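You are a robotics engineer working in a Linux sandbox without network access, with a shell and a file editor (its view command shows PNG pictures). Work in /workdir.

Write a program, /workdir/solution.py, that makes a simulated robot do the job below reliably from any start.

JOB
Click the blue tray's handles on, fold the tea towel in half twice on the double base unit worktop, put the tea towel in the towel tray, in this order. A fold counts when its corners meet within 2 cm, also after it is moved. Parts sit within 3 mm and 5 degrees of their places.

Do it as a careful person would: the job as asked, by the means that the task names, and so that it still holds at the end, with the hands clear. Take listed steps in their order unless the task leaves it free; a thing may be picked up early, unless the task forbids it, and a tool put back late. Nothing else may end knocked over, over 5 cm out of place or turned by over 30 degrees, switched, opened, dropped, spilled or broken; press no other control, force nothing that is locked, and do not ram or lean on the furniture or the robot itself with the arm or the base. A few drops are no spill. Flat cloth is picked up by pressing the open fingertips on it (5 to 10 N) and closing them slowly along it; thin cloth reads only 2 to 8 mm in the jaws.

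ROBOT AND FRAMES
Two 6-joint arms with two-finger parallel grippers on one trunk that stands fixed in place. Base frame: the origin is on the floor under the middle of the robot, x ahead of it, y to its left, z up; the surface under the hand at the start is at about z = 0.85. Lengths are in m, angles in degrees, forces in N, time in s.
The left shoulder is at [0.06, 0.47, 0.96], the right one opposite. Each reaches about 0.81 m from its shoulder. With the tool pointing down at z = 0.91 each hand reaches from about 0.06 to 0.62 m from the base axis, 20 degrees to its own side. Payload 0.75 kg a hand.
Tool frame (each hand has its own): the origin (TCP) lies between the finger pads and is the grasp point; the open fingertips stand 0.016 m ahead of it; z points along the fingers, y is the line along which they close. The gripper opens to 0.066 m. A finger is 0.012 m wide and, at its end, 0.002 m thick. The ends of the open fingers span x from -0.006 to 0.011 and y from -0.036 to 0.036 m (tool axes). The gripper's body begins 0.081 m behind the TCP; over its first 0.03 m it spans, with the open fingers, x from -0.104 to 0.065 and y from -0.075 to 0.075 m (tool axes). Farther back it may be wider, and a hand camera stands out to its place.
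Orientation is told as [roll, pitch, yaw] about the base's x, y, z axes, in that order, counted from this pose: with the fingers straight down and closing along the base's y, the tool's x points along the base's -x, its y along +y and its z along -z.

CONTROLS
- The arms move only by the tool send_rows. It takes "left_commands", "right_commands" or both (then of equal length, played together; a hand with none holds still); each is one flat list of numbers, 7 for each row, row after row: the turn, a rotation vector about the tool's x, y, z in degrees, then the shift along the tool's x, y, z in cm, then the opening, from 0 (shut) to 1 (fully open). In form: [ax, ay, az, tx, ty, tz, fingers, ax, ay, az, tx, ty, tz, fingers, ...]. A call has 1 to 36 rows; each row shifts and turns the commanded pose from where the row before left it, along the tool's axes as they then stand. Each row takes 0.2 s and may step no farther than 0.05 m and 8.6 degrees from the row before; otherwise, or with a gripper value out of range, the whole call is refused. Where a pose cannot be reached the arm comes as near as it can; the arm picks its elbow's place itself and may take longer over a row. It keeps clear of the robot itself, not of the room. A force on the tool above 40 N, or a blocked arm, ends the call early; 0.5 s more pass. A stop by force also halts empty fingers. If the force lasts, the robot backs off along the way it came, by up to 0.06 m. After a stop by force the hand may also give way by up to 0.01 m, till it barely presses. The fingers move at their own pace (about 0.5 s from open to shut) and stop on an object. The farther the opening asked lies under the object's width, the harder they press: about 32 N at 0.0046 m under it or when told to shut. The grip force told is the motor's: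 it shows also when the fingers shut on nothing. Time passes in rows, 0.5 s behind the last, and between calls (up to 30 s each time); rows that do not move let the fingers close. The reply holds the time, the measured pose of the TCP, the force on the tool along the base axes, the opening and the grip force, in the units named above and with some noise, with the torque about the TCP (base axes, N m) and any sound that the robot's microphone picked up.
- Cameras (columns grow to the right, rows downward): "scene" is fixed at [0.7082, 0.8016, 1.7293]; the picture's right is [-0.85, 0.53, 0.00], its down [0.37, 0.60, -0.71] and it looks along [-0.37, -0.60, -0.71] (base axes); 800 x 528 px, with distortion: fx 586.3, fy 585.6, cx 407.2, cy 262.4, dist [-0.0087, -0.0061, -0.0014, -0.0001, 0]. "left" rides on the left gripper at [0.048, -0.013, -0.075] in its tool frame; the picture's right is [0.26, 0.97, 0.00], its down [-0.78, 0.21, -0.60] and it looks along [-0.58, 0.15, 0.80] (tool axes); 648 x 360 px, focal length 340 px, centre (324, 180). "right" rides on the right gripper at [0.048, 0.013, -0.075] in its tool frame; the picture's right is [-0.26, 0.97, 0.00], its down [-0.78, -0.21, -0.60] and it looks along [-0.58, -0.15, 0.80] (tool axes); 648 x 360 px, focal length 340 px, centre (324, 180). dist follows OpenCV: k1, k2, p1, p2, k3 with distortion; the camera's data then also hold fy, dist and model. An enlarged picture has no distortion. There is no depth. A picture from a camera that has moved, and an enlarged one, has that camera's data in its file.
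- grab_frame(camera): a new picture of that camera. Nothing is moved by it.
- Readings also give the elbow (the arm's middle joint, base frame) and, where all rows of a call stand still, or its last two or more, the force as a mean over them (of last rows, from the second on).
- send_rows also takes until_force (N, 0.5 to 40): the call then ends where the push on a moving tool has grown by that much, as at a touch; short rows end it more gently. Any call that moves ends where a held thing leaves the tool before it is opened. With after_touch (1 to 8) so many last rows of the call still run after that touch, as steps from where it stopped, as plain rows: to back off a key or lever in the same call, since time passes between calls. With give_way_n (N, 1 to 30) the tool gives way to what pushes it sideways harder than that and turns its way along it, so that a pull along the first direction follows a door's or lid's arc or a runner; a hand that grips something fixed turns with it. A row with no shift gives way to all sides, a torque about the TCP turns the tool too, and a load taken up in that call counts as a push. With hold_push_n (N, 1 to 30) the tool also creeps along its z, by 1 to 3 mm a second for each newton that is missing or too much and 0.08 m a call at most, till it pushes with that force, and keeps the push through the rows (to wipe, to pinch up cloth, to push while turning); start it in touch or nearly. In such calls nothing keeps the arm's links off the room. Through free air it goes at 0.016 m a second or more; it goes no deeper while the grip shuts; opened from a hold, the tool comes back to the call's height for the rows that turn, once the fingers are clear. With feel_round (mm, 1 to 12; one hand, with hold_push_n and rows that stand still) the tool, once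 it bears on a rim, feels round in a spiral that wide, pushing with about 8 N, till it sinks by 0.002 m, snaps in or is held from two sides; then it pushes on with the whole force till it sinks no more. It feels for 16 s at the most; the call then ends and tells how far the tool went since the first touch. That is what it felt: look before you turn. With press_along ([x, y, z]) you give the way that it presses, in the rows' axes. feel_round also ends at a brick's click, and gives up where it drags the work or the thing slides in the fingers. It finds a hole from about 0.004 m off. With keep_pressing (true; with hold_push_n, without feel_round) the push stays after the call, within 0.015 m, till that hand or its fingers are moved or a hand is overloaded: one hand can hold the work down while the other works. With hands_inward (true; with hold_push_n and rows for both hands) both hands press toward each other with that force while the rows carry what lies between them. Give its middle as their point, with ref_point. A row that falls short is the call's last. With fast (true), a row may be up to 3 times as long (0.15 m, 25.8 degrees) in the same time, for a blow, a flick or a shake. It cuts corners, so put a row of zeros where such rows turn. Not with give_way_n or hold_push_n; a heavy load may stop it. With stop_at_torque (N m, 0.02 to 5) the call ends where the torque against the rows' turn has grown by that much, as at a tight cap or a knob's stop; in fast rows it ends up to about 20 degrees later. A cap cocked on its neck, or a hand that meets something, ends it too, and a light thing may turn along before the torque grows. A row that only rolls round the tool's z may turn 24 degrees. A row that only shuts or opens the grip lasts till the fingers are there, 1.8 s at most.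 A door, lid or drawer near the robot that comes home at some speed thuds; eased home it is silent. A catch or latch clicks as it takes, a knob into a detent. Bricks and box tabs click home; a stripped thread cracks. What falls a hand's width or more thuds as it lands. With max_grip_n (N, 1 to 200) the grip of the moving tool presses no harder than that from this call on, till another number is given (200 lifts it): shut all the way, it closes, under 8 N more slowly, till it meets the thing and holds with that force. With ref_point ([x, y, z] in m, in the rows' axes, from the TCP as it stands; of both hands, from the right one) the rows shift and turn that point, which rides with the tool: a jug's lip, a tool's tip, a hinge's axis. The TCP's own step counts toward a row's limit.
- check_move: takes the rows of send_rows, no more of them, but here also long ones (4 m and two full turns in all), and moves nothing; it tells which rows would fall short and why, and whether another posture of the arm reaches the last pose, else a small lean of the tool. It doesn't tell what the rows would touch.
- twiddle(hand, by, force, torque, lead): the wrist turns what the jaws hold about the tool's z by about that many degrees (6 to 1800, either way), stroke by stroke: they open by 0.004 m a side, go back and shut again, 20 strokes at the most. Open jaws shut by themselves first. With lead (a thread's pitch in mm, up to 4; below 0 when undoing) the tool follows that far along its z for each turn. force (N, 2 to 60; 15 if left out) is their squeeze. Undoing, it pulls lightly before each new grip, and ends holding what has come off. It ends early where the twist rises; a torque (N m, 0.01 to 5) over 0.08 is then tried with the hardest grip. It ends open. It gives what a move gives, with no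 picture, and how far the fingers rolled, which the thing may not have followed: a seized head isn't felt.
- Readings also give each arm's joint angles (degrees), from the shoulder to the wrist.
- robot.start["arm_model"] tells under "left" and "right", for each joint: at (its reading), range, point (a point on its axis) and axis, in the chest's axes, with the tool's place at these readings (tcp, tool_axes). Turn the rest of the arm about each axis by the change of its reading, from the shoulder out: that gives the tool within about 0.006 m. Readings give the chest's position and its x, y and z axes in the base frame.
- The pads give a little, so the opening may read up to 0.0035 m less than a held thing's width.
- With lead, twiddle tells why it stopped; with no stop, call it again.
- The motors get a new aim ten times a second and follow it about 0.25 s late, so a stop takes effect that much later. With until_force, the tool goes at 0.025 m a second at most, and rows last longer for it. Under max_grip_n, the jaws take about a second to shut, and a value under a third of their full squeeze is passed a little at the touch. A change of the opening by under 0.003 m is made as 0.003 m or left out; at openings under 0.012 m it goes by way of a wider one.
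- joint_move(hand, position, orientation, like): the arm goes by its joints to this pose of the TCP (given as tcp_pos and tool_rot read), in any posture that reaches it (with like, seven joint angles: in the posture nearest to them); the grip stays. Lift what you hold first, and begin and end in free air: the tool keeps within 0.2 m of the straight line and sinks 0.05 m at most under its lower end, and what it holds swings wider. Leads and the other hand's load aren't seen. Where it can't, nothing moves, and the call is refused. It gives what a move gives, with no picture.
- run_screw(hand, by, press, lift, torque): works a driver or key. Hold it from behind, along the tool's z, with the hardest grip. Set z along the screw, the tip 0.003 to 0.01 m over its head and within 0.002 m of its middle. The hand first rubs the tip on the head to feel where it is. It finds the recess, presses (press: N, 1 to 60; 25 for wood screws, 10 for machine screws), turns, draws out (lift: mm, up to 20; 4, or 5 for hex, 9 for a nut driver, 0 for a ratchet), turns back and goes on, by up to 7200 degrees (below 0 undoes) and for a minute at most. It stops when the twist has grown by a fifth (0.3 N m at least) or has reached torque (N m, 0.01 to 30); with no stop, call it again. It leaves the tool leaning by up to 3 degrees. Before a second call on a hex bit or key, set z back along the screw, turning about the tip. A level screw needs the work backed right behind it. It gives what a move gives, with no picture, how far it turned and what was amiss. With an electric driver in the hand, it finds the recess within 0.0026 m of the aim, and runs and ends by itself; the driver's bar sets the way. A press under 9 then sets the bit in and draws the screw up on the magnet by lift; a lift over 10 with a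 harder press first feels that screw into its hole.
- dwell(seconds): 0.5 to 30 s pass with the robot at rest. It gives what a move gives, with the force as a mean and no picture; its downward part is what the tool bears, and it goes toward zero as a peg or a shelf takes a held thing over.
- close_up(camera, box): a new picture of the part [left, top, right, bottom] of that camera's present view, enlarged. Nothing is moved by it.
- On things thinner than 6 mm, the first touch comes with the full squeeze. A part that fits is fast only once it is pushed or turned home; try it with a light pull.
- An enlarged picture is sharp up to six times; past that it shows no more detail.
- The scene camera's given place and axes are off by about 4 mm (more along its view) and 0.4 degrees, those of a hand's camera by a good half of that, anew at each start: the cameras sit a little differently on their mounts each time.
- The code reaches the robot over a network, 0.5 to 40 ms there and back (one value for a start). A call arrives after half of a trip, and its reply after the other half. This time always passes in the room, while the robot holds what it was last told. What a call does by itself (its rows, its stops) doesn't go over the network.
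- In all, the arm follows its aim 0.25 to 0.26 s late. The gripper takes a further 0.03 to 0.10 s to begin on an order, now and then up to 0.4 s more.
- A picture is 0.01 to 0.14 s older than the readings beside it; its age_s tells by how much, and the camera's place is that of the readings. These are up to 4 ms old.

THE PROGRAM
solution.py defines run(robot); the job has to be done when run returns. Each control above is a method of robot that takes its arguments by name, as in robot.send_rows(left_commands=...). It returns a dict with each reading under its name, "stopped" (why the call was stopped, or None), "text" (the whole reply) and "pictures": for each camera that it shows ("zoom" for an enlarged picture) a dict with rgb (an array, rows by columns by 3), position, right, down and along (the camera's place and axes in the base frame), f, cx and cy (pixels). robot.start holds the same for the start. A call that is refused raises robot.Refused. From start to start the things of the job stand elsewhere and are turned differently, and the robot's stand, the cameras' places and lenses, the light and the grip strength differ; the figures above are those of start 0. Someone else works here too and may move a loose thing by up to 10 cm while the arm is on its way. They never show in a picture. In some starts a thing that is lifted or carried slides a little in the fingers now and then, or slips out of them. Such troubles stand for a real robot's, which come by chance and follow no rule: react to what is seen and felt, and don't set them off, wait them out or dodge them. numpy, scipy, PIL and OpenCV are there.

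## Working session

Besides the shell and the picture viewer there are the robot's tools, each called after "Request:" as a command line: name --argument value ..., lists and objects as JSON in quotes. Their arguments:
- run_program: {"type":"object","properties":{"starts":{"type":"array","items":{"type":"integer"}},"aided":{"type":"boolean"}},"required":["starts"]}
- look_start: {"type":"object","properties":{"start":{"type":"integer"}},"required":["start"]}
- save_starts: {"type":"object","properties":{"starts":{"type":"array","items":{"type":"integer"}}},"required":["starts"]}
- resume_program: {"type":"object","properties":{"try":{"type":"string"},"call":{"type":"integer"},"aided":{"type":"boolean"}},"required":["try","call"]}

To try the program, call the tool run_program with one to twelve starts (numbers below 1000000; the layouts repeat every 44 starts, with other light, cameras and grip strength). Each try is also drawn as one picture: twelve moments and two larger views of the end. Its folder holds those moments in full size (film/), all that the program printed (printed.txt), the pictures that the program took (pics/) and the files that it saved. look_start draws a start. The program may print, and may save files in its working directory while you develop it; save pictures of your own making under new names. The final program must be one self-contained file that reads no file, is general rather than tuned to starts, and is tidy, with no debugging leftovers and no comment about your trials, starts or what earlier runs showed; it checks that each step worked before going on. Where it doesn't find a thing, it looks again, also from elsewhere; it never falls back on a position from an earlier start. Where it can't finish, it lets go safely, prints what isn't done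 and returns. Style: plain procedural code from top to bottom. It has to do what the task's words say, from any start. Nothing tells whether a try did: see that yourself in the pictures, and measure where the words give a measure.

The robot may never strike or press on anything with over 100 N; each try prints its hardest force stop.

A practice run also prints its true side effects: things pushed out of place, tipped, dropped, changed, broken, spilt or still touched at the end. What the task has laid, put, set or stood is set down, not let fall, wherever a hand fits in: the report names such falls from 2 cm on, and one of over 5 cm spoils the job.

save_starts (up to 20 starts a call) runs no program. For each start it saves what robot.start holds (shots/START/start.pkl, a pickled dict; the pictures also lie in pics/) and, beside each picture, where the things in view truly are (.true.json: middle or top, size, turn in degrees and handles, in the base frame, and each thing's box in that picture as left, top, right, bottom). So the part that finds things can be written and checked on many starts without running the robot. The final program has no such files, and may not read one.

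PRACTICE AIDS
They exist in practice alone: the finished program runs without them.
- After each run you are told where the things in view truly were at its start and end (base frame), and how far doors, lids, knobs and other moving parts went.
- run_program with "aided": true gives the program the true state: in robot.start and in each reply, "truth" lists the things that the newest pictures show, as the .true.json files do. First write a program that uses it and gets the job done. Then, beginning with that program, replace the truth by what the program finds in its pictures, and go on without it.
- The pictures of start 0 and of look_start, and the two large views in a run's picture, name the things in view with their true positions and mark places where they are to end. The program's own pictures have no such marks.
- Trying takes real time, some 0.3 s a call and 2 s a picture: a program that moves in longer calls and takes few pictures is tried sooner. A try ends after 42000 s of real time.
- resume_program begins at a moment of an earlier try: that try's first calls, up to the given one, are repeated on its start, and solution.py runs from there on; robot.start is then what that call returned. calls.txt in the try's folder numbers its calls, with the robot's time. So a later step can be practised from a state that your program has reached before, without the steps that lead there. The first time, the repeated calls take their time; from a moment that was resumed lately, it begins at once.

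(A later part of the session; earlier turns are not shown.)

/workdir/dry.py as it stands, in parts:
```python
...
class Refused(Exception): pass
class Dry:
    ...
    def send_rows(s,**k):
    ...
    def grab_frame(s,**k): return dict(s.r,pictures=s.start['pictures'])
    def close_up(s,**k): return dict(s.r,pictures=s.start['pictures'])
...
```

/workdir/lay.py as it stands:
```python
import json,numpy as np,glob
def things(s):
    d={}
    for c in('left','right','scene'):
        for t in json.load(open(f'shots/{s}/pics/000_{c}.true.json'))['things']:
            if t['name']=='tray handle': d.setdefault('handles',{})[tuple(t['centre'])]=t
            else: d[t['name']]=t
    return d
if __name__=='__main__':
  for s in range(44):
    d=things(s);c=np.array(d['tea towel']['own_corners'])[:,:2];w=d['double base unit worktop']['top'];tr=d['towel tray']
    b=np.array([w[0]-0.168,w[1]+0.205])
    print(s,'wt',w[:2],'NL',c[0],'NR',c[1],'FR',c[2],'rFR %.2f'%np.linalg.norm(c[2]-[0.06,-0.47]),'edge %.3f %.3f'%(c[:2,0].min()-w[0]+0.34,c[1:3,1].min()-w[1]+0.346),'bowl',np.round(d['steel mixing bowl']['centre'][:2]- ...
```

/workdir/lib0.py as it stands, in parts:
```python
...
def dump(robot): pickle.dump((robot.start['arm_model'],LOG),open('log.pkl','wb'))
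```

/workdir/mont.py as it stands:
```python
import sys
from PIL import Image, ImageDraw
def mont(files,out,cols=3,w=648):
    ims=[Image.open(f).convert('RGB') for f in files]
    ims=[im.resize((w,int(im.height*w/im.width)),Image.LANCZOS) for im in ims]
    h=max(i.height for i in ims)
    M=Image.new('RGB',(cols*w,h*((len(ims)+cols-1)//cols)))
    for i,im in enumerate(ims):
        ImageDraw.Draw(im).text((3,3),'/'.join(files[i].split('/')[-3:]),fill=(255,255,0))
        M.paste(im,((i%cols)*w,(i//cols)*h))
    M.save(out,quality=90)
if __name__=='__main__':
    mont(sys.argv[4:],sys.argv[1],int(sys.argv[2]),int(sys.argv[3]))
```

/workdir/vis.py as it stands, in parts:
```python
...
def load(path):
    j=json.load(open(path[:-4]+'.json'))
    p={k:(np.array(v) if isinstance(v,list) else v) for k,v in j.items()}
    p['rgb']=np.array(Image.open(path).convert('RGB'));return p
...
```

```bash
cd /workdir; cat > lib2.py <<'EOF'
import numpy as np
from scipy.spatial.transform import Rotation as Rot

HANDS = ('left', 'right')
SIDE = {'left': 1, 'right': -1}
TOP = 0.85
X, Y, UP = np.eye(3)
DOWN = np.diag([-1., 1., -1.])
TIP = np.array([0.005, 0., 0.016])
JAW = 0.066
SHOULDER = {'left': np.array([0.06, 0.47, 0.96]), 'right': np.array([0.06, -0.47, 0.96])}
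REACH = 0.578
STIFF = np.array([200., 330., 250., 60., 80., 20.])
FRICTION = np.radians([0.2, 0.5, 0.45, 0.2, 0.25, 0.3])
MOVING = [0, 1, 3, 4, 5, 6]
state, aim, wanted, opening, drag, droop = {}, {}, {}, {}, {}, {}


def turn(axis, degrees):
    return Rot.from_rotvec(np.asarray(axis, float) * np.radians(degrees)).as_matrix()


def angle(A, B):
    return np.degrees(Rot.from_matrix(A.T @ B).magnitude())


def unit(v):
    v = v * [1, 1, 0]
    return v / np.linalg.norm(v)


def flat(p):
    return np.r_[p[:2], TOP]


def heading(v):
    return np.degrees(np.arctan2(v[1], v[0]))


def way(degrees):
    return turn(UP, degrees)[:, 0]


def lean(yaw, tilt):
    return turn(UP, yaw) @ turn(Y, -tilt) @ DOWN


def twist(start, end):
    return np.r_[end[0] - start[0], Rot.from_matrix(end[1] @ start[1].T).as_rotvec()]


def twisted(start, by):
    return start[0] + by[:3], Rot.from_rotvec(by[3:]).as_matrix() @ start[1]


def pose(hand):
    R = Rot.from_euler('xyz', state[hand + '_tool_rot'], degrees=True).as_matrix() @ DOWN
    return np.array(state[hand + '_tcp_pos']), R


def tip(hand):
    p, R = pose(hand)
    return p + R @ TIP


def at_tip(point, R):
    return np.asarray(point, float) - R @ TIP, R


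def stretch(hand, point, R):
    """How far the wrist is from its shoulder with the fingertips at this point."""
    return np.linalg.norm(point - 0.216 * R[:, 2] - SHOULDER[hand])


def reaching(hand, point, R):
    """The pose with the fingertips at the point, leaning outward as far as the arm's length asks."""
    axis = unit(np.cross(point - SHOULDER[hand], UP))
    for degrees in np.arange(0, 60, 0.25):
        leaning = turn(axis, degrees) @ R
        if stretch(hand, point, leaning) < REACH:
            break
    return at_tip(point, leaning)


def begin(robot):
    state.update(robot.start)
    for hand in HANDS:
        aim[hand] = wanted[hand] = pose(hand)
        opening[hand] = min(1., state[hand + '_grip_width'] / JAW + 0.01)
        drag[hand], droop[hand] = np.zeros(6), np.zeros(6)


def forward(hand, q):
    """The tool's place, axes and Jacobian at these joint angles."""
    model = state['arm_model'][hand]
    R, t, joints = np.eye(3), np.zeros(3), []
    for a, p, q0, qi in zip(np.array(model['axis']), np.array(model['point']), model['at'], q):
        if a.any():
            a = a / np.linalg.norm(a)
            joints.append((R @ a, R @ p + t))
            Ri = turn(a, qi - q0)
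            t, R = t + R @ (p - Ri @ p), R @ Ri
    P = R @ model['tcp'] + t
    J = np.array([np.r_[np.cross(a, P - p), a] for a, p in joints]).T
    return P + state['chest position'], R @ np.array(model['tool_axes']).T, J


def follow(hand, q, goal):
    """The joint angles near q that put the tool at the goal, and the Jacobian there."""
    q, weight = np.array(q, float), np.array([1, 1, 1, 0.2, 0.2, 0.2])
    for _ in range(30):
        *now, J = forward(hand, q)
        miss, A = twist(now, goal) * weight, J * weight[:, None]
        if np.linalg.norm(miss) < 3e-5:
            break
        step = np.linalg.solve(A.T @ A + 1e-4 * np.eye(6), A.T @ miss)
        q[MOVING] += np.degrees(step * min(1, 0.3 / np.abs(step).max()))
    return q, J


def pressed(hand, p, R, force):
    """The goal that makes the soft arm press straight down with this force at this pose."""
    J = forward(hand, state[hand + '_joint angles'])[2]
    return twisted((p, R), (J / STIFF) @ J.T @ [0, 0, -force, 0, 0, 0])


def send(robot, aims, **options):
    """aims: for each hand one (place, axes, opening) a row. Tells whether all rows ran."""
    count = max(len(path) for path in aims.values())
    for first in range(0, count, 36):
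        rows = {}
        for hand, path in aims.items():
            rows[hand + '_commands'] = numbers = []
            for i in range(first, min(count, first + 36)):
                p, R, g = path[min(i, len(path) - 1)]
                p0, R0 = aim[hand]
                numbers += [float(v) for v in np.r_[Rot.from_matrix(R0.T @ R).as_rotvec(degrees=True), R0.T @ (p - p0) * 100, g]]
                aim[hand], opening[hand] = (np.array(p), R), g
        state.update(robot.send_rows(**rows, **options))
        if state['stopped'] or 'out of reach' in state['text']:
            log('   STOP', extra())
            for hand in aims:
                aim[hand] = wanted[hand] = pose(hand)
            return False
    return True


def play(robot, paths, touching=False, **options):
    """Take the hands along their paths, with the aim ahead of them by the joints' friction and the arm's droop."""
    aims = {}
    for hand, path in paths.items():
        q, J = follow(hand, state[hand + '_joint angles'], wanted[hand] if touching else pose(hand))
        aims[hand], last = [], aim[hand]
        for p, R, g in path:
            before = q
            q, J = follow(hand, q, (p, R))
            drag[hand] = np.clip(drag[hand] + (q - before)[MOVING] / 0.06, -1, 1)
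            ahead = twisted((p, R), droop[hand] + J @ (FRICTION * drag[hand]))
            aims[hand] += between((*last, g), (*ahead, g), rows_for(last, ahead, 0.049, 8.5))
            last = ahead
        wanted[hand] = path[-1][:2]
    done = send(robot, aims, **options)
    if done and not touching:
        for hand in paths:
            J = forward(hand, state[hand + '_joint angles'])[2]
            droop[hand] = twist(pose(hand), aim[hand]) - J @ (FRICTION * drag[hand])
    return done


def rows_for(start, end, step, swing):
    return int(np.ceil(max(np.linalg.norm(end[0] - start[0]) / step, angle(start[1], end[1]) / swing, 1) - 1e-6))


def between(start, end, count):
    (p0, R0, g0), (p1, R1, g1) = start, end
    spin = Rot.from_matrix(R0.T @ R1).as_rotvec()
    return [(p0 + (p1 - p0) * s, R0 @ Rot.from_rotvec(spin * s).as_matrix(), g0 + (g1 - g0) * s) for s in np.arange(1, count + 1) / count]


def move(robot, *legs, step=0.036, **options):
    """Each leg gives, by hand, (place, axes) or (place, axes, opening); the hands go together."""
    hands = [hand for hand in HANDS if any(hand in leg for leg in legs)]
    paths = {hand: [(*wanted[hand], opening[hand])] for hand in hands}
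    for leg in legs:
        ends = {hand: (*leg[hand], paths[hand][-1][2])[:3] if hand in leg else paths[hand][-1] for hand in hands}
        count = max(rows_for(paths[hand][-1], ends[hand], step, 7) for hand in hands)
        for hand in hands:
            paths[hand] += between(paths[hand][-1], ends[hand], count)
    return play(robot, {hand: path[1:] for hand, path in paths.items()}, **options)


def jaws(robot, widths, rows=3, **options):
    return send(robot, {hand: [(*aim[hand], width / JAW)] * rows for hand, width in widths.items()}, **options)
EOF
cat > dev.py <<'EOF'


# ---- dev helpers
import os, re, pickle
LOGF = []
def log(*a):
    if not LOGF: LOGF.append(open('log.txt', 'w'))
    np.set_printoptions(precision=4, suppress=True, linewidth=200)
    print('%.1f' % state.get('time', 0), *a, file=LOGF[0], flush=True)
def extra(): return ' | '.join(l for l in state['text'].split('\n') if not l.startswith(('left_', 'right_', 'left joints', 'right joints', 'chest', 'time')))
mm = lambda x: np.round(np.asarray(x) * 1000, 1).tolist()
def show(tag, hands=HANDS):
    for h in hands:
        log(tag, h, 'tip', tip(h), 'err', mm(tip(h) - wanted[h][0] - wanted[h][1] @ TIP), 'F', state[h + '_contact_force'], 'w', state[h + '_grip_width'], extra())
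def variant(): return int(re.search(r'start(\d+)', os.getcwd()).group(1)) // 44
def truth(name): return [t for t in state['truth'] if t['name'] == name]
def proj(pic, P):
    d = np.asarray(P, float) - pic['position']; z = d @ pic['along']
    return np.stack([pic['cx'] + pic['f'] * (d @ pic['right']) / z, pic['cy'] + pic['f'] * (d @ pic['down']) / z], -1)
KEPT = []
def keep(tag, r, cam):
    pic = r['pictures'][cam]
    import cv2
    cv2.imwrite('k%03d.png' % len(KEPT), np.asarray(pic['rgb'])[..., ::-1])
    KEPT.append(dict(tag=tag, cam=cam, pic={k: v for k, v in pic.items() if k != 'rgb'}, truth=r.get('truth'), state={k: v for k, v in state.items() if k not in ('pictures', 'truth', 'arm_model', 'text')}))
    pickle.dump((state['arm_model'], KEPT), open('kept.pkl', 'wb'))
    if 'truth' in r: state['truth'] = r['truth']
def shot(robot, tag, hand): keep(tag, robot.grab_frame(camera=hand), hand)
def snap(robot, tag, P, w=330):
    u, v = proj(robot.start['pictures']['scene'], P)
    u = np.clip(u, w / 2, 800 - w / 2); v = np.clip(v, w * .33, 528 - w * .33)
    keep(tag, robot.close_up(camera='scene', box=[int(x) for x in (u - w / 2, v - w * .33, u + w / 2, v + w * .33)]), 'zoom')
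    t = truth('tea towel')
    if not t: log(tag, 'no towel'); return None
    c = np.array(t[0]['own_corners'])
    log(tag, 'TOWEL', c.tolist(), 'L', (c[3] - c[0]) * 1000, 'R', (c[2] - c[1]) * 1000, 'max %.0f' % (1000 * np.linalg.norm(c[:, None] - c, axis=2).max()))
    return c
EOF
cat > exp.py <<'EOF'


def side_on(hand, tilt, roll): return turn(Y, -roll) @ lean(-90 * SIDE[hand], tilt)


def run(robot):
    begin(robot)
    c = np.array([flat(p) for p in np.array(truth('tea towel')[0]['own_corners'])]); mid = c.mean(0)
    tray = np.array(truth('towel tray')[0]['centre'])
    move(robot, {'left': at_tip([0.2, 0.3, 1.1], lean(-40, 0)), 'right': at_tip([0.2, -0.42, 1.1], lean(20, 0))})
    snap(robot, 'all', mid, 300)
    for i in range(4): snap(robot, 'corner%d' % i, 0.6 * c[i] + 0.4 * mid, 170)
    snap(robot, 'tray', tray, 200)
    near = {'left': c[0] - 0.065 * Y, 'right': c[1] + 0.02 * Y}; far = {'left': c[3] - 0.07 * Y - 0.03 * X, 'right': c[2] + 0.03 * Y - 0.03 * X}
    for h in HANDS:
        s = SIDE[h]; t0 = 0 if h == 'left' else 22; z = 0.085 * UP; t1 = 10 if h == 'left' else 32
        N, F = near[h] + 0.02 * X, far[h]
        plan = [('down', N + z, lean(-40 * s, 0)), ('side', N + z, side_on(h, t0, 0)), ('scoop', N + z, side_on(h, t0, 45)), ('scooplow', N + 0.5 * z, side_on(h, t0, 45)), ('scoop20', N + z, side_on(h, t0, 22)),
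                ('top', (N + F) / 2 + 0.15 * UP, side_on(h, t0, 0)), ('land', F + z, side_on(h, t0, 0)), ('landlow', F + 0.5 * z, side_on(h, t0, 0)),
                ('land2', F + z - (0.1 if h == 'left' else 0) * Y, side_on(h, 32, 0)), ('scoop2', N + z - (0.1 if h == 'left' else 0) * Y, side_on(h, 32, 45)),
                ('scoop', N + z, side_on(h, t0, 45)), ('slide', N + z + 0.03 * X - 0.03 * s * Y, lean(-40 * s, 22)), ('yaw0', N + z + 0.03 * X - 0.03 * s * Y, lean(0, 0)), ('high', mid - 0.1 * X + 0.03 * s * Y + 0.2 * UP, lean(-40 * s, 0))]
        for tag, P, R in plan:
            move(robot, {h: (*reaching(h, P, R), 1.)}); show(tag, [h])
            if tag in ('scooplow', 'landlow', 'side'):
                for _ in range(2): move(robot, {h: reaching(h, P, R)}); show('  again', [h])
            shot(robot, tag, h)
        if h == 'left':
            P, R = N + z, side_on(h, 0, 0); move(robot, {h: reaching(h, P, R)}); move(robot, {h: reaching(h, P, R)})
            for d in (0.003 * X, -0.003 * X, 0.003 * Y, -0.003 * Y, 0.003 * UP, -0.003 * UP, 0.01 * X, -0.01 * UP, 0.006 * UP):
                P = P + d; move(robot, {h: reaching(h, P, R)}); show('small', [h])
            move(robot, {h: at_tip([0.2, 0.3, 1.1], lean(-40, 0))})
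    for yaw in (90, 45, 0):
        move(robot, {'right': reaching('right', flat(tray) + 0.13 * UP + 0.05 * way(yaw), lean(yaw, 0))}); shot(robot, 'tray%d' % yaw, 'right')
EOF
cat lib2.py dev.py exp.py > solution.py; cat dry.py | head -80
```

```text
"""Kinematic dry run: no physics, checks reach and row limits."""
import pickle,sys,os,json,numpy as np,importlib
from scipy.spatial.transform import Rotation as Rot
import lay
class Refused(Exception): pass
class Dry:
    Refused=Refused
    def __init__(s,start,S):
        s.S=S;s.start=pickle.load(open(f'/workdir/shots/{start%44}/start.pkl','rb'));os.chdir('/workdir');s.start['truth']=list(v for k,v in lay.things(start%44).items() if k!='handles')+list(lay.things(start%44).get('handles',{}).values())
        s.r={k:v for k,v in s.start.items() if k not in('pictures',)};s.r['stopped']=None;s.r['text']='';s.n=0
    def send_rows(s,**k):
        S=s.S;s.n+=1;s.r['text']=''
        for h in S.HANDS:
            if h+'_commands' not in k: continue
            p=np.array(s.r[h+'_tcp_pos']);R=Rot.from_euler('xyz',s.r[h+'_tool_rot'],degrees=True).as_matrix()@S.DOWN;q=s.r[h+'_joint angles']
            rows=np.reshape(k[h+'_commands'],(-1,7));assert len(rows)<=36
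            for i,row in enumerate(rows):
                if np.linalg.norm(row[:3])>8.6 or np.linalg.norm(row[3:6])>5 or not 0<=row[6]<=1: print('ROW LIMIT',s.n,h,row)
                p=p+R@row[3:6]/100;R=R@Rot.from_rotvec(row[:3],degrees=True).as_matrix()
                q2=S.inverse(h,p,R,q)
                if q2 is None or q2[3]>168: print('UNREACHABLE call',s.n,h,'row',i,p.round(3),None if q2 is None else q2.round(0))
                else:
                    if abs(q2[5])<11: print('SINGULAR call',s.n,h,'row',i,p.round(3),q2.round(0))
                    q=q2
            s.r[h+'_tcp_pos']=list(p);s.r[h+'_tool_rot']=list(Rot.from_matrix(R@S.DOWN).as_euler('xyz',degrees=True));s.r[h+'_joint angles']=list(q)
        s.r['time']+=0.5+0.2*len(rows)
        return dict(s.r)
    def grab_frame(s,**k): return dict(s.r,pictures=s.start['pictures'])
    def close_up(s,**k): return dict(s.r,pictures=s.start['pictures'])
if __name__=='__main__':
    for st in map(int,sys.argv[1:]):
        import solution;importlib.reload(solution);rb=Dry(st,solution)
        os.makedirs(f'/tmp/d_start{st}',exist_ok=True);os.chdir(f'/tmp/d_start{st}');print('--',st);solution.run(rb);print('calls',rb.n,'t',rb.r['time'])
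```

```bash
cd /workdir; python3 - <<'EOF'
s=open('dry.py').read()
s=s.replace("q2=S.inverse(h,p,R,q)","q2=inverse(S,h,p,R,q)")
s=s.replace("class Refused(Exception): pass","""class Refused(Exception): pass
def inverse(S,h,p,R,q):
    q=S.follow(h,q,(p,R))[0];lim=np.array(S.state['arm_model'][h]['range'])
    P,Rq,_=S.forward(h,q)
    if np.linalg.norm(P-p)>1e-3 or (q<lim[:,0]-1e-6).any() or (q>lim[:,1]+1e-6).any(): return None
    return q""")
s=s.replace("def close_up(s,**k): return dict(s.r,pictures=s.start['pictures'])","def close_up(s,**k): return dict(s.r,pictures={'zoom':s.start['pictures']['scene']})")
open('dry.py','w').write(s)
EOF
python3 dry.py 0 3 7 14 21 33 2>&1 | awk '{print}' | cut -c1-120 | head -60
```

```text
-- 0
SINGULAR call 17 left row 5 [0.374 0.127 0.952] [ 47.   2.   0. 121.   5.  10. -58.]
SINGULAR call 17 left row 6 [0.341 0.129 0.951] [ 53.  -2.   0. 129. -60.   7.   8.]
SINGULAR call 49 right row 5 [ 0.379 -0.056  0.941] [ 54.  13.   0. 110. -23.  10. -26.]
calls 56 t 73.80000000000004
-- 3
SINGULAR call 17 left row 5 [0.358 0.118 0.946] [ 50.   2.   0. 122.  -6.  11. -44.]
SINGULAR call 17 left row 6 [0.325 0.116 0.945] [ 57.  -1.   0. 128. -66.  10.  17.]
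SINGULAR call 49 right row 4 [ 0.434 -0.057  0.94 ] [ 46.  18.   0. 103.  25.  11. -77.]
SINGULAR call 49 right row 5 [ 0.401 -0.06   0.94 ] [ 51.  14.   0. 110. -15.   6. -36.]
SINGULAR call 49 right row 6 [ 0.37  -0.065  0.939] [ 56.  11.   0. 116. -70.   9.  20.]
calls 56 t 74.00000000000004
-- 7
SINGULAR call 17 left row 5 [0.381 0.031 0.951] [ 56.  15.   0. 106. -28.  11. -21.]
SINGULAR call 49 right row 5 [ 0.411 -0.151  0.94 ] [ 40.   5.   0. 121.  41.   9. -98.]
SINGULAR call 49 right row 6 [ 0.378 -0.153  0.94 ] [ 45.   1.   0. 128.  24.   1. -81.]
SINGULAR call 49 right row 7 [ 0.346 -0.155  0.939] [  51.   -2.    0.  135.   63.   -9. -118.]
UNREACHABLE call 51 right row 4 [ 0.371 -0.139  0.949] None
UNREACHABLE call 51 right row 5 [ 0.375 -0.136  0.949] None
UNREACHABLE call 51 right row 9 [ 0.391 -0.124  0.951] None
UNREACHABLE call 52 right row 0 [ 0.389 -0.12   0.952] None
UNREACHABLE call 52 right row 1 [ 0.39  -0.12   0.952] None
UNREACHABLE call 52 right row 2 [ 0.392 -0.122  0.951] None
UNREACHABLE call 52 right row 3 [ 0.393 -0.121  0.951] None
UNREACHABLE call 52 right row 4 [ 0.394 -0.121  0.951] None
UNREACHABLE call 52 right row 5 [ 0.395 -0.121  0.951] None
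UNREACHABLE call 52 right row 6 [ 0.396 -0.121  0.951] None
UNREACHABLE call 53 right row 0 [ 0.392 -0.105  0.976] None
UNREACHABLE call 53 right row 1 [ 0.389 -0.09   0.992] None
UNREACHABLE call 53 right row 2 [ 0.387 -0.075  1.   ] None
UNREACHABLE call 53 right row 3 [ 0.384 -0.061  1.017] None
UNREACHABLE call 53 right row 4 [ 0.381 -0.045  1.033] None
UNREACHABLE call 53 right row 5 [ 0.378 -0.03   1.05 ] None
UNREACHABLE call 53 right row 6 [ 0.376 -0.016  1.066] None
UNREACHABLE call 54 right row 0 [ 0.388 -0.055  1.063] None
UNREACHABLE call 54 right row 1 [ 0.395 -0.088  1.055] None
UNREACHABLE call 54 right row 2 [ 0.403 -0.121  1.047] None
UNREACHABLE call 54 right row 3 [ 0.411 -0.154  1.039] None
UNREACHABLE call 54 right row 4 [ 0.419 -0.187  1.031] None
UNREACHABLE call 54 right row 5 [ 0.427 -0.221  1.023] None
UNREACHABLE call 54 right row 6 [ 0.435 -0.254  1.015] None
UNREACHABLE call 54 right row 7 [ 0.442 -0.287  1.007] None
UNREACHABLE call 54 right row 8 [ 0.45  -0.32   0.999] None
UNREACHABLE call 55 right row 0 [ 0.456 -0.315  0.993] None
UNREACHABLE call 55 right row 1 [ 0.462 -0.318  0.993] None
UNREACHABLE call 55 right row 2 [ 0.468 -0.32   0.993] None
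UNREACHABLE call 55 right row 3 [ 0.473 -0.322  0.993] None
UNREACHABLE call 55 right row 4 [ 0.479 -0.325  0.993] None
UNREACHABLE call 55 right row 5 [ 0.484 -0.327  0.993] None
UNREACHABLE call 55 right row 6 [ 0.49  -0.329  0.993] None
UNREACHABLE call 56 right row 0 [ 0.489 -0.339  0.999] None
UNREACHABLE call 56 right row 1 [ 0.494 -0.344  0.996] None
UNREACHABLE call 56 right row 2 [ 0.496 -0.35   0.996] None
UNREACHABLE call 56 right row 3 [ 0.498 -0.355  0.996] None
UNREACHABLE call 56 right row 4 [ 0.5   -0.361  0.996] None
UNREACHABLE call 56 right row 5 [ 0.503 -0.366  0.996] None
UNREACHABLE call 56 right row 6 [ 0.505 -0.372  0.996] None
calls 56 t 73.60000000000005
-- 14
SINGULAR call 17 left row 5 [0.35  0.161 0.946] [ 46.  -4.   0. 130.  11.   9. -64.]
```

```bash
cd /workdir; cat > tab.py <<'EOF'
import pickle
exec(open('lib2.py').read())
np.set_printoptions(precision=0, suppress=True, linewidth=200)
state.update(pickle.load(open('shots/0/start.pkl','rb')))
def side_on(hand, tilt, roll): return turn(Y, -roll) @ lean(-90 * SIDE[hand], tilt)
def solve(h,P,t,r):
    q=follow(h,state[h+'_joint angles'],at_tip([0.3,0.2*SIDE[h],0.95],lean(-40*SIDE[h],0)))[0]
    for a in (0.5,1): q=follow(h,q,at_tip(P,lean(-(40+50*a)*SIDE[h],t*a)))[0]
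    for a in np.linspace(0,r,12): q=follow(h,q,at_tip(P,side_on(h,t,a)))[0]
    return q
for h,ys,ts in (('right',(-0.2,-0.13,-0.06,0.0),(10,22,30)),('left',(0.0,0.06,0.15,0.27),(0,15,30))):
  for x in (0.258,0.308):
    for y in ys:
        print(h,x,y,' | '.join('t%d '%t+' '.join('%4d/%4d'%tuple(solve(h,np.array([x,y,0.85]),t,r)[[4,5]]) for r in (25,35,45)) for t in ts))
EOF
python3 tab.py
```

```text
right 0.258 -0.2 t10  -39/  29  -63/  32  -80/  41 | t22  -48/  11  -94/  20 -108/  33 | t30   31/  -2   42/ -17   45/ -33
right 0.258 -0.13 t10  -36/  34  -57/  37  -72/  43 | t22  -46/  17  -81/  23  -97/  34 | t30  -82/   6 -115/  18 -120/  32
right 0.258 -0.06 t10  -33/  40  -50/  42  -65/  47 | t22  -40/  22  -68/  27  -86/  35 | t30  -57/  11  -94/  19 -107/  31
right 0.258 0.0 t10  -29/  46  -45/  47  -59/  51 | t22  -35/  28  -59/  31  -76/  37 | t30  -44/  16  -78/  21  -95/  31
right 0.308 -0.2 t10  -34/  26  -65/  27  -87/  35 | t22  -23/   8 -103/  13 -121/  27 | t30   97/   5  195/  13  207/  29
right 0.308 -0.13 t10  -33/  32  -57/  32  -76/  38 | t22  -33/  14  -82/  18 -105/  29 | t30  -13/   2 -129/  12   46/ -27
right 0.308 -0.06 t10  -30/  38  -50/  38  -67/  43 | t22  -31/  20  -67/  22  -90/  30 | t30  -33/   8  -97/  14 -115/  26
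right 0.308 0.0 t10  -27/  45  -44/  44  -60/  47 | t22  -28/  27  -56/  27  -78/  33 | t30  -29/  14  -75/  17  -99/  26
left 0.258 0.0 t0  -27/  61  -40/  61  -51/  63 | t15  -31/  39  -49/  40  -65/  45 | t30  -44/  16  -78/  21  -95/  31
left 0.258 0.06 t0  -30/  54  -43/  55  -55/  58 | t15  -35/  33  -56/  35  -72/  42 | t30  -57/  11  -94/  19 -107/  31
left 0.258 0.15 t0  -33/  45  -49/  47  -61/  52 | t15  -40/  25  -66/  30  -83/  38 | t30  -94/   4 -121/  18 -124/  32
left 0.258 0.27 t0  -38/  37  -57/  39  -71/  46 | t15  -36/  17  -79/  22  -99/  35 | t30   99/   9  185/  14  205/  33
left 0.308 0.0 t0  -27/  60  -40/  59  -52/  60 | t15  -28/  38  -48/  37  -66/  41 | t30  -29/  14  -75/  17  -99/  26
left 0.308 0.06 t0  -29/  53  -43/  52  -57/  54 | t15  -30/  31  -55/  32  -75/  37 | t30  -33/   8  -97/  14 -115/  26
left 0.308 0.15 t0  -33/  44  -50/  44  -65/  48 | t15  -33/  23  -67/  24  -89/  33 | t30   43/   1   41/ -12   41/ -27
left 0.308 0.27 t0  -37/  33  -60/  34  -79/  40 | t15  -22/  13  -87/  14 -115/  28 | t30   90/  14  152/  16  181/  30
```

```bash
cd /workdir; python3 - <<'EOF'
s=open('exp.py').read()
s=s.replace("""            move(robot, {h: (*reaching(h, P, R), 1.)}); show(tag, [h])
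""","""            via = [{h: at_tip(tip(h) + 0.09 * UP, wanted[h][1])}, {h: at_tip(P + 0.09 * UP, R)}] if tag in ('scoop2', 'slide') or (tag == 'scoop' and last == 'scoop2') else []
            last = tag
            move(robot, *[{h: reaching(h, v[h][0] + v[h][1] @ TIP, v[h][1])} for v in via], {h: (*reaching(h, P, R), 1.)}); show(tag, [h])
""")
open('exp.py','w').write(s)
EOF
cat lib2.py dev.py exp.py > solution.py; python3 dry.py 0 3 7 14 21 33 2>&1 | cut -c1-120 | head -30
```

```text
-- 0
calls 56 t 81.20000000000005
-- 3
calls 56 t 81.40000000000005
-- 7
SINGULAR call 49 right row 12 [ 0.346 -0.154  0.961] [ 51.  -6.   0. 132. -72.   8.  16.]
SINGULAR call 49 right row 13 [ 0.346 -0.156  0.932] [  51.   -1.    0.  135. -118.    9.   62.]
SINGULAR call 50 right row 0 [ 0.349 -0.154  0.958] [ 51.  -5.   0. 133. -98.   8.  42.]
SINGULAR call 50 right row 1 [ 0.352 -0.152  0.984] [ 51.  -8.   0. 131. -75.   8.  19.]
SINGULAR call 50 right row 2 [ 0.349 -0.152  1.009] [ 51. -11.   0. 129. -46.  11. -11.]
calls 56 t 80.80000000000005
-- 14
calls 56 t 81.00000000000004
-- 21
calls 56 t 81.00000000000006
-- 33
SINGULAR call 17 left row 7 [0.49  0.017 1.041] [ 45.  20.   0.  87.  34.  10. -90.]
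SINGULAR call 39 right row 0 [ 0.432 -0.173  0.917] [ 43.   9.   0. 122. -80.  10.  19.]
SINGULAR call 39 right row 1 [ 0.432 -0.175  0.896] [  43.   11.    0.  124. -102.   11.   41.]
SINGULAR call 40 right row 0 [ 0.428 -0.166  0.912] [  44.    9.    0.  124. -103.   10.   42.]
SINGULAR call 41 right row 0 [ 0.433 -0.175  0.897] [  43.   11.    0.  124. -103.   11.   42.]
SINGULAR call 42 right row 0 [ 0.436 -0.165  0.93 ] [ 42.   8.   0. 119. -38.   9. -21.]
SINGULAR call 49 right row 11 [ 0.427 -0.171  0.99 ] [ 38.  -1.   0. 120.  18.  10. -82.]
SINGULAR call 49 right row 12 [ 0.427 -0.172  0.96 ] [  38.    2.    0.  123.   41.    5. -105.]
UNREACHABLE call 49 right row 13 [ 0.427 -0.173  0.929] None
SINGULAR call 50 right row 0 [ 0.43  -0.173  0.957] [  37.    3.    0.  124.   81.    3. -145.]
SINGULAR call 50 right row 1 [ 0.433 -0.172  0.984] [  37.    0.    0.  122.   47.    5. -112.]
SINGULAR call 50 right row 2 [ 0.43  -0.171  1.008] [ 38.  -2.   0. 120.  22.   9. -86.]
calls 56 t 82.60000000000005
```

Request:
run_program --starts '[132,179,241,58,0,4]' --aided true

```text
start 132: the program ran to its end; ended at 84 s after 93 calls; force stops 0; side effects: none; picture: runs/018_start132/film.png
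truly, at the start (base frame, m): towel tray middle [0.385, -0.274, 0.876], turned -87.0 degrees; tray handle middle [0.372, -0.22, 0.877], turned -91.0 degrees; tray handle middle [0.377, -0.309, 0.877], turned -83.0 degrees; tea towel middle [0.467, 0.098, 0.851], its own corners [[0.305, 0.292, 0.855], [0.31, -0.071, 0.854], [0.611, -0.084, 0.852], [0.606, 0.28, 0.851]], 100% lying open; double base unit worktop top [0.598, 0.235, 0.85], turned -90.0 degrees; cloth tray top [0.385, -0.274, 0.854], turned -87.0 degrees; kettle switch middle [0.6, -0.319, 0.888], turned to 0.0 degrees (shut 0.0, open 14.0)
truly, at the end (base frame, m): towel tray middle [0.385, -0.274, 0.876], turned -87.0 degrees; tray handle middle [0.372, -0.22, 0.877], turned -91.0 degrees; tray handle middle [0.377, -0.309, 0.877], turned -83.0 degrees; tea towel middle [0.467, 0.098, 0.851], its own corners [[0.305, 0.292, 0.855], [0.31, -0.071, 0.854], [0.611, -0.084, 0.852], [0.606, 0.28, 0.851]], 100% lying open; double base unit worktop top [0.598, 0.235, 0.85], turned -90.0 degrees; cloth tray top [0.385, -0.274, 0.854], turned -87.0 degrees; kettle switch middle [0.6, -0.319, 0.888], turned to 0.0 degrees (shut 0.0, open 14.0); electric kettle middle [0.699, -0.33, 0.964], turned -110.0 degrees; mug middle [0.59, -0.49, 0.897], turned -120.0 degrees; kettle lid middle [0.709, -0.304, 1.065], turned to -0.0 degrees (shut 0.0, open 82.0); kettle base middle [0.71, -0.3, 0.861], turned -110.0 degrees; steel mixing bowl middle [0.43, 0.44, 0.912], turned -90.0 degrees; tumbler middle [0.62, -0.65, 0.896], turned -90.0 degrees; kettle base cord middle [0.862, -0.188, 0.877]
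truly, parts that move: kettle switch turns from 0 (shut) to 14 (open) degrees: 0 at the start, 0 to 0 on the way, 0 at the end; food waste caddy lid turns from 0 (shut) to 108 (open) degrees: -0 at the start, -0 to -0 on the way, -0 at the end; food waste caddy handle turns from -94 (shut) to 94 (open) degrees: -94 at the start, -94 to -94 on the way, -94 at the end; kettle lid turns from 0 (shut) to 82 (open) degrees: -0 at the start, -0 to -0 on the way, -0 at the end

start 179: the program ran to its end; ended at 84 s after 93 calls; force stops 0; side effects: none; picture: runs/018_start179/film.png
truly, at the start (base frame, m): towel tray middle [0.404, -0.266, 0.876], turned -91.0 degrees; tray handle middle [0.395, -0.211, 0.877], turned -95.0 degrees; tray handle middle [0.393, -0.301, 0.877], turned -87.0 degrees; tea towel middle [0.469, 0.101, 0.851], its own corners [[0.287, 0.276, 0.855], [0.333, -0.085, 0.854], [0.632, -0.064, 0.852], [0.587, 0.297, 0.851]], 100% lying open; double base unit worktop top [0.598, 0.235, 0.85], turned -90.0 degrees; cloth tray top [0.404, -0.266, 0.854], turned -91.0 degrees; kettle switch middle [0.6, -0.319, 0.888], turned to 0.0 degrees (shut 0.0, open 14.0); kettle lid middle [0.709, -0.304, 1.065], turned to -0.0 degrees (shut 0.0, open 82.0); mug middle [0.59, -0.49, 0.897], turned -120.0 degrees; electric kettle middle [0.699, -0.33, 0.964], turned -110.0 degrees
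truly, at the end (base frame, m): towel tray middle [0.404, -0.266, 0.876], turned -91.0 degrees; tray handle middle [0.395, -0.211, 0.877], turned -95.0 degrees; tray handle middle [0.393, -0.301, 0.877], turned -87.0 degrees; tea towel middle [0.469, 0.101, 0.851], its own corners [[0.287, 0.276, 0.855], [0.333, -0.085, 0.854], [0.632, -0.064, 0.852], [0.587, 0.297, 0.851]], 100% lying open; double base unit worktop top [0.598, 0.235, 0.85], turned -90.0 degrees; kettle switch middle [0.6, -0.319, 0.888], turned to 0.0 degrees (shut 0.0, open 14.0); electric kettle middle [0.699, -0.33, 0.964], turned -110.0 degrees; kettle lid middle [0.709, -0.304, 1.065], turned to -0.0 degrees (shut 0.0, open 82.0); mug middle [0.59, -0.49, 0.897], turned -120.0 degrees; kettle base middle [0.71, -0.3, 0.861], turned -110.0 degrees; steel mixing bowl middle [0.43, 0.44, 0.912], turned -90.0 degrees; kettle base cord middle [0.862, -0.188, 0.877]; tumbler middle [0.62, -0.65, 0.896], turned -90.0 degrees
truly, parts that move: kettle switch turns from 0 (shut) to 14 (open) degrees: 0 at the start, 0 to 0 on the way, 0 at the end; kettle lid turns from 0 (shut) to 82 (open) degrees: -0 at the start, -0 to -0 on the way, -0 at the end; food waste caddy lid turns from 0 (shut) to 108 (open) degrees: -0 at the start, -0 to -0 on the way, -0 at the end; food waste caddy handle turns from -94 (shut) to 94 (open) degrees: -94 at the start, -94 to -94 on the way, -94 at the end

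start 241: the program ran to its end; ended at 84 s after 93 calls; force stops 0; side effects: none; picture: runs/018_start241/film.png
truly, at the start (base frame, m): towel tray middle [0.382, -0.345, 0.876], turned -93.0 degrees; tray handle middle [0.375, -0.289, 0.877], turned -97.0 degrees; tray handle middle [0.37, -0.379, 0.877], turned -89.0 degrees; tea towel middle [0.445, 0.045, 0.851], its own corners [[0.285, 0.24, 0.855], [0.287, -0.123, 0.854], [0.586, -0.138, 0.852], [0.586, 0.225, 0.851]], 100% lying open; double base unit worktop top [0.598, 0.185, 0.85], turned -90.0 degrees; cloth tray top [0.382, -0.345, 0.854], turned -93.0 degrees; steel mixing bowl middle [0.43, 0.39, 0.912], turned -90.0 degrees; kettle switch middle [0.6, -0.369, 0.888], turned to 0.0 degrees (shut 0.0, open 14.0); food waste caddy lid middle [0.729, 0.38, 1.045], turned to -0.0 degrees (shut 0.0, open 108.0); mug middle [0.59, -0.54, 0.897], turned -120.0 degrees; food waste caddy middle [0.73, 0.38, 0.944], turned -90.0 degrees; electric kettle middle [0.699, -0.38, 0.964], turned -110.0 degrees; kettle base middle [0.71, -0.35, 0.861], turned -110.0 degrees; top drawer middle [0.528, -0.475, 0.726], slid to 0.0 (shut 0.0, open 0.565); food waste caddy handle middle [0.824, 0.38, 1.003], turned to -94.0 degrees (shut -94.0, open 94.0)
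truly, at the end (base frame, m): towel tray middle [0.382, -0.345, 0.876], turned -93.0 degrees; tray handle middle [0.375, -0.289, 0.877], turned -97.0 degrees; tray handle middle [0.37, -0.379, 0.877], turned -89.0 degrees; tea towel middle [0.445, 0.045, 0.851], its own corners [[0.285, 0.24, 0.855], [0.287, -0.123, 0.854], [0.586, -0.138, 0.852], [0.586, 0.225, 0.851]], 100% lying open; double base unit worktop top [0.598, 0.185, 0.85], turned -90.0 degrees; cloth tray top [0.382, -0.345, 0.854], turned -93.0 degrees; kettle switch middle [0.6, -0.369, 0.888], turned to 0.0 degrees (shut 0.0, open 14.0); mug middle [0.59, -0.54, 0.897], turned -120.0 degrees; electric kettle middle [0.699, -0.38, 0.964], turned -110.0 degrees; kettle lid middle [0.709, -0.354, 1.065], turned to -0.0 degrees (shut 0.0, open 82.0); kettle base middle [0.71, -0.35, 0.861], turned -110.0 degrees; top drawer middle [0.528, -0.475, 0.726], slid to 0.0 (shut 0.0, open 0.565); steel mixing bowl middle [0.43, 0.39, 0.912], turned -90.0 degrees; tumbler middle [0.62, -0.7, 0.896], turned -90.0 degrees; second drawer middle [0.528, -0.475, 0.594], slid to 0.0 (shut 0.0, open 0.565)
truly, parts that move: kettle switch turns from 0 (shut) to 14 (open) degrees: 0 at the start, 0 to 0 on the way, 0 at the end; food waste caddy lid turns from 0 (shut) to 108 (open) degrees: -0 at the start, -0 to -0 on the way, -0 at the end; top drawer slides from 0 (shut) to 565 (open) mm: 0 at the start, 0 to 0 on the way, 0 at the end; food waste caddy handle turns from -94 (shut) to 94 (open) degrees: -94 at the start, -94 to -94 on the way, -94 at the end; right double base unit door turns from 0 (shut) to 108 (open) degrees: 0 at the start, 0 to 0 on the way, 0 at the end; second drawer slides from 0 (shut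) to 565 (open) mm: 0 at the start, 0 to 0 on the way, 0 at the end; kettle lid turns from 0 (shut) to 82 (open) degrees: -0 at the start, -0 to -0 on the way, -0 at the end

start 58: the program ran to its end; ended at 84 s after 93 calls; force stops 0; side effects: none; picture: runs/018_start58/film.png
truly, at the start (base frame, m): towel tray middle [0.42, -0.204, 0.876], turned 93.0 degrees; tray handle middle [0.432, -0.259, 0.877], turned 89.0 degrees; tray handle middle [0.428, -0.169, 0.877], turned 97.0 degrees; tea towel middle [0.45, 0.138, 0.851], its own corners [[0.278, 0.323, 0.855], [0.303, -0.04, 0.854], [0.603, -0.036, 0.852], [0.579, 0.327, 0.851]], 100% lying open; double base unit worktop top [0.598, 0.285, 0.85], turned -90.0 degrees; cloth tray top [0.42, -0.204, 0.854], turned 93.0 degrees; kettle switch middle [0.6, -0.269, 0.888], turned to 0.0 degrees (shut 0.0, open 14.0); kettle lid middle [0.709, -0.253, 1.065], turned to -0.0 degrees (shut 0.0, open 82.0); mug middle [0.59, -0.44, 0.897], turned -120.0 degrees; electric kettle middle [0.699, -0.28, 0.964], turned -110.0 degrees
truly, at the end (base frame, m): towel tray middle [0.42, -0.204, 0.876], turned 93.0 degrees; tray handle middle [0.432, -0.259, 0.877], turned 89.0 degrees; tray handle middle [0.428, -0.169, 0.877], turned 97.0 degrees; tea towel middle [0.45, 0.138, 0.851], its own corners [[0.278, 0.323, 0.855], [0.303, -0.04, 0.854], [0.603, -0.036, 0.852], [0.579, 0.327, 0.851]], 100% lying open; double base unit worktop top [0.598, 0.285, 0.85], turned -90.0 degrees; cloth tray top [0.42, -0.204, 0.854], turned 93.0 degrees; kettle switch middle [0.6, -0.269, 0.888], turned to 0.0 degrees (shut 0.0, open 14.0); electric kettle middle [0.699, -0.28, 0.964], turned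 -110.0 degrees; kettle lid middle [0.709, -0.253, 1.065], turned to -0.0 degrees (shut 0.0, open 82.0); kettle base middle [0.71, -0.25, 0.861], turned -110.0 degrees; mug middle [0.59, -0.44, 0.897], turned -120.0 degrees; steel mixing bowl middle [0.43, 0.49, 0.912], turned -90.0 degrees; kettle base cord middle [0.862, -0.138, 0.877]; tumbler middle [0.62, -0.6, 0.896], turned -90.0 degrees
truly, parts that move: kettle switch turns from 0 (shut) to 14 (open) degrees: 0 at the start, 0 to 0 on the way, 0 at the end; kettle lid turns from 0 (shut) to 82 (open) degrees: -0 at the start, -0 to -0 on the way, -0 at the end; right double base unit door turns from 0 (shut) to 108 (open) degrees: 0 at the start, 0 to 0 on the way, 0 at the end; food waste caddy lid turns from 0 (shut) to 108 (open) degrees: -0 at the start, -0 to -0 on the way, -0 at the end; food waste caddy handle turns from -94 (shut) to 94 (open) degrees: -94 at the start, -94 to -94 on the way, -94 at the end

start 0: the program ran to its end; ended at 88 s after 93 calls; force stops 0; side effects: none; picture: runs/018_start0/film.png
truly, at the start (base frame, m): towel tray middle [0.385, -0.274, 0.876], turned -87.0 degrees; tray handle middle [0.372, -0.219, 0.877], turned -91.0 degrees; tray handle middle [0.377, -0.309, 0.877], turned -83.0 degrees; tea towel middle [0.467, 0.098, 0.851], its own corners [[0.305, 0.292, 0.855], [0.31, -0.071, 0.854], [0.611, -0.084, 0.852], [0.606, 0.28, 0.851]], 100% lying open; double base unit worktop top [0.598, 0.235, 0.85], turned -90.0 degrees; cloth tray top [0.385, -0.274, 0.854], turned -87.0 degrees; kettle switch middle [0.6, -0.319, 0.888], turned to 0.0 degrees (shut 0.0, open 14.0); mug middle [0.59, -0.49, 0.897], turned -120.0 degrees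; kettle lid middle [0.709, -0.303, 1.065], turned to -0.0 degrees (shut 0.0, open 82.0); electric kettle middle [0.699, -0.33, 0.964], turned -110.0 degrees; kettle base middle [0.71, -0.3, 0.861], turned -110.0 degrees; tumbler middle [0.62, -0.65, 0.896], turned -90.0 degrees
truly, at the end (base frame, m): towel tray middle [0.385, -0.274, 0.876], turned -87.0 degrees; tray handle middle [0.372, -0.219, 0.877], turned -91.0 degrees; tray handle middle [0.377, -0.309, 0.877], turned -83.0 degrees; tea towel middle [0.467, 0.098, 0.851], its own corners [[0.305, 0.292, 0.855], [0.31, -0.071, 0.854], [0.611, -0.084, 0.852], [0.606, 0.28, 0.851]], 100% lying open; double base unit worktop top [0.598, 0.235, 0.85], turned -90.0 degrees; cloth tray top [0.385, -0.274, 0.854], turned -87.0 degrees; kettle switch middle [0.6, -0.319, 0.888], turned to 0.0 degrees (shut 0.0, open 14.0); electric kettle middle [0.699, -0.33, 0.964], turned -110.0 degrees; mug middle [0.59, -0.49, 0.897], turned -120.0 degrees; kettle lid middle [0.709, -0.303, 1.065], turned to -0.0 degrees (shut 0.0, open 82.0); kettle base middle [0.71, -0.3, 0.861], turned -110.0 degrees; steel mixing bowl middle [0.43, 0.44, 0.912], turned -90.0 degrees; tumbler middle [0.62, -0.65, 0.896], turned -90.0 degrees; kettle base cord middle [0.862, -0.188, 0.877]
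truly, parts that move: kettle switch turns from 0 (shut) to 14 (open) degrees: 0 at the start, 0 to 0 on the way, 0 at the end; kettle lid turns from 0 (shut) to 82 (open) degrees: -0 at the start, -0 to -0 on the way, -0 at the end; food waste caddy lid turns from 0 (shut) to 108 (open) degrees: -0 at the start, -0 to -0 on the way, -0 at the end; food waste caddy handle turns from -94 (shut) to 94 (open) degrees: -94 at the start, -94 to -94 on the way, -94 at the end

start 4: the program ran to its end; ended at 86 s after 93 calls; force stops 0; side effects: none; picture: runs/018_start4/film.png
truly, at the start (base frame, m): towel tray middle [0.375, -0.277, 0.876], turned -91.0 degrees; tray handle middle [0.366, -0.222, 0.877], turned -95.0 degrees; tray handle middle [0.364, -0.312, 0.877], turned -87.0 degrees; tea towel middle [0.432, 0.088, 0.851], its own corners [[0.262, 0.275, 0.855], [0.283, -0.088, 0.854], [0.584, -0.087, 0.852], [0.563, 0.276, 0.851]], 100% lying open; double base unit worktop top [0.598, 0.235, 0.85], turned -90.0 degrees; cloth tray top [0.375, -0.277, 0.854], turned -91.0 degrees; kettle switch middle [0.6, -0.319, 0.888], turned to 0.0 degrees (shut 0.0, open 14.0); kettle lid middle [0.709, -0.304, 1.065], turned to -0.0 degrees (shut 0.0, open 82.0); mug middle [0.59, -0.49, 0.897], turned -120.0 degrees
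truly, at the end (base frame, m): towel tray middle [0.375, -0.277, 0.876], turned -91.0 degrees; tray handle middle [0.366, -0.222, 0.877], turned -95.0 degrees; tray handle middle [0.364, -0.312, 0.877], turned -87.0 degrees; tea towel middle [0.432, 0.088, 0.851], its own corners [[0.262, 0.275, 0.855], [0.283, -0.088, 0.854], [0.584, -0.087, 0.852], [0.563, 0.276, 0.851]], 100% lying open; double base unit worktop top [0.598, 0.235, 0.85], turned -90.0 degrees; cloth tray top [0.375, -0.277, 0.854], turned -91.0 degrees; kettle switch middle [0.6, -0.319, 0.888], turned to 0.0 degrees (shut 0.0, open 14.0); electric kettle middle [0.699, -0.33, 0.964], turned -110.0 degrees; mug middle [0.59, -0.49, 0.897], turned -120.0 degrees; kettle lid middle [0.709, -0.304, 1.065], turned to -0.0 degrees (shut 0.0, open 82.0); kettle base middle [0.71, -0.3, 0.861], turned -110.0 degrees; top drawer middle [0.528, -0.425, 0.726], slid to 0.0 (shut 0.0, open 0.565); steel mixing bowl middle [0.43, 0.44, 0.912], turned -90.0 degrees; tumbler middle [0.62, -0.65, 0.896], turned -90.0 degrees; second drawer middle [0.528, -0.425, 0.594], slid to 0.0 (shut 0.0, open 0.565)
truly, parts that move: kettle switch turns from 0 (shut) to 14 (open) degrees: 0 at the start, 0 to 0 on the way, 0 at the end; kettle lid turns from 0 (shut) to 82 (open) degrees: -0 at the start, -0 to -0 on the way, -0 at the end; right double base unit door turns from 0 (shut) to 108 (open) degrees: 0 at the start, 0 to 0 on the way, 0 at the end; food waste caddy lid turns from 0 (shut) to 108 (open) degrees: -0 at the start, -0 to -0 on the way, -0 at the end; food waste caddy handle turns from -94 (shut) to 94 (open) degrees: -94 at the start, -94 to -94 on the way, -94 at the end; top drawer slides from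 0 (shut) to 565 (open) mm: 0 at the start, 0 to 0 on the way, 0 at the end; second drawer slides from 0 (shut) to 565 (open) mm: 0 at the start, 0 to 0 on the way, 0 at the end
```

```bash
cd /workdir; grep -v TOWEL runs/018_start179/log.txt | sed -E 's/tip \[[^]]*\] //; s/ F .*//' | paste - - | cut -c1-130; R=runs/018_start179; python3 mont.py v/m.jpg 3 560 $R/k000.png $R/k001.png $R/k003.png $R/k005.png $R/k008.png $R/k009.png $R/k012.png $R/k013.png $R/k014.png $R/k023.png $R/k027.png $R/k034.png
```

```text
4.3 down left err [-0.6, 0.3, -0.1]	6.5 side left err [1.5, -0.9, -0.5]
7.2   again left err [1.8, 0.1, 1.1]	7.9   again left err [-0.7, -1.3, 0.8]
9.8 scoop left err [-1.0, 1.9, -0.3]	10.8 scooplow left err [0.7, -0.6, 1.8]
11.5   again left err [0.4, -0.6, -0.8]	12.2   again left err [-0.6, 0.5, -0.1]
13.5 scoop20 left err [-0.6, 0.1, -0.9]	15.1 top left err [0.3, 0.5, -2.9]
16.4 land left err [-1.4, -2.9, -1.9]	17.4 landlow left err [1.2, -2.5, 0.5]
18.1   again left err [-2.3, 1.8, -3.6]	18.8   again left err [2.5, 0.8, 3.5]
20.3 land2 left err [-1.4, 0.8, -6.8]	23.7 scoop2 left err [-0.6, 0.5, 14.0]
26.4 scoop left err [0.7, 1.9, -2.3]	30.0 slide left err [2.2, 1.1, 0.4]
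31.9 yaw0 left err [-2.3, -2.2, -0.3]	33.6 high left err [0.9, 4.1, -1.5]
37.3 small left err [-0.4, -0.0, 0.2]	38.0 small left err [2.1, 0.6, -0.7]
38.7 small left err [-1.2, 0.4, 0.1]	39.5 small left err [-0.5, -0.6, 0.4]
40.2 small left err [-0.0, 0.6, -1.1]	40.9 small left err [-0.3, -1.8, 0.8]
41.6 small left err [-0.2, 1.2, 0.1]	42.3 small left err [2.7, 0.1, 0.9]
43.1 small left err [-1.8, -0.1, -1.2]	48.2 down right err [3.3, -2.7, -4.2]
50.3 side right err [-1.0, 2.1, -3.1]	51.0   again right err [-1.0, -0.0, 0.4]
51.8   again right err [0.2, 1.2, 0.6]	53.8 scoop right err [3.9, -2.9, 1.9]
54.7 scooplow right err [-0.8, 0.7, 1.8]	55.6   again right err [1.5, -0.4, 1.1]
56.3   again right err [-1.4, -0.6, -2.2]	57.6 scoop20 right err [-2.9, 0.3, -5.9]
59.4 top right err [1.4, 1.7, 3.0]	60.7 land right err [-0.9, -1.9, -0.7]
61.6 landlow right err [2.3, 0.7, 1.2]	62.5   again right err [-1.8, 0.6, -10.1]
63.4   again right err [-2.6, 1.9, 0.4]	64.3 land2 right err [3.2, -1.2, -2.0]
67.6 scoop2 right err [0.1, -1.5, 15.5]	69.8 scoop right err [-0.4, 0.4, 0.4]
73.5 slide right err [-2.3, 2.4, -0.0]	75.5 yaw0 right err [1.0, -1.5, -1.6]
77.6 high right err [1.4, 0.4, -9.1]	
```

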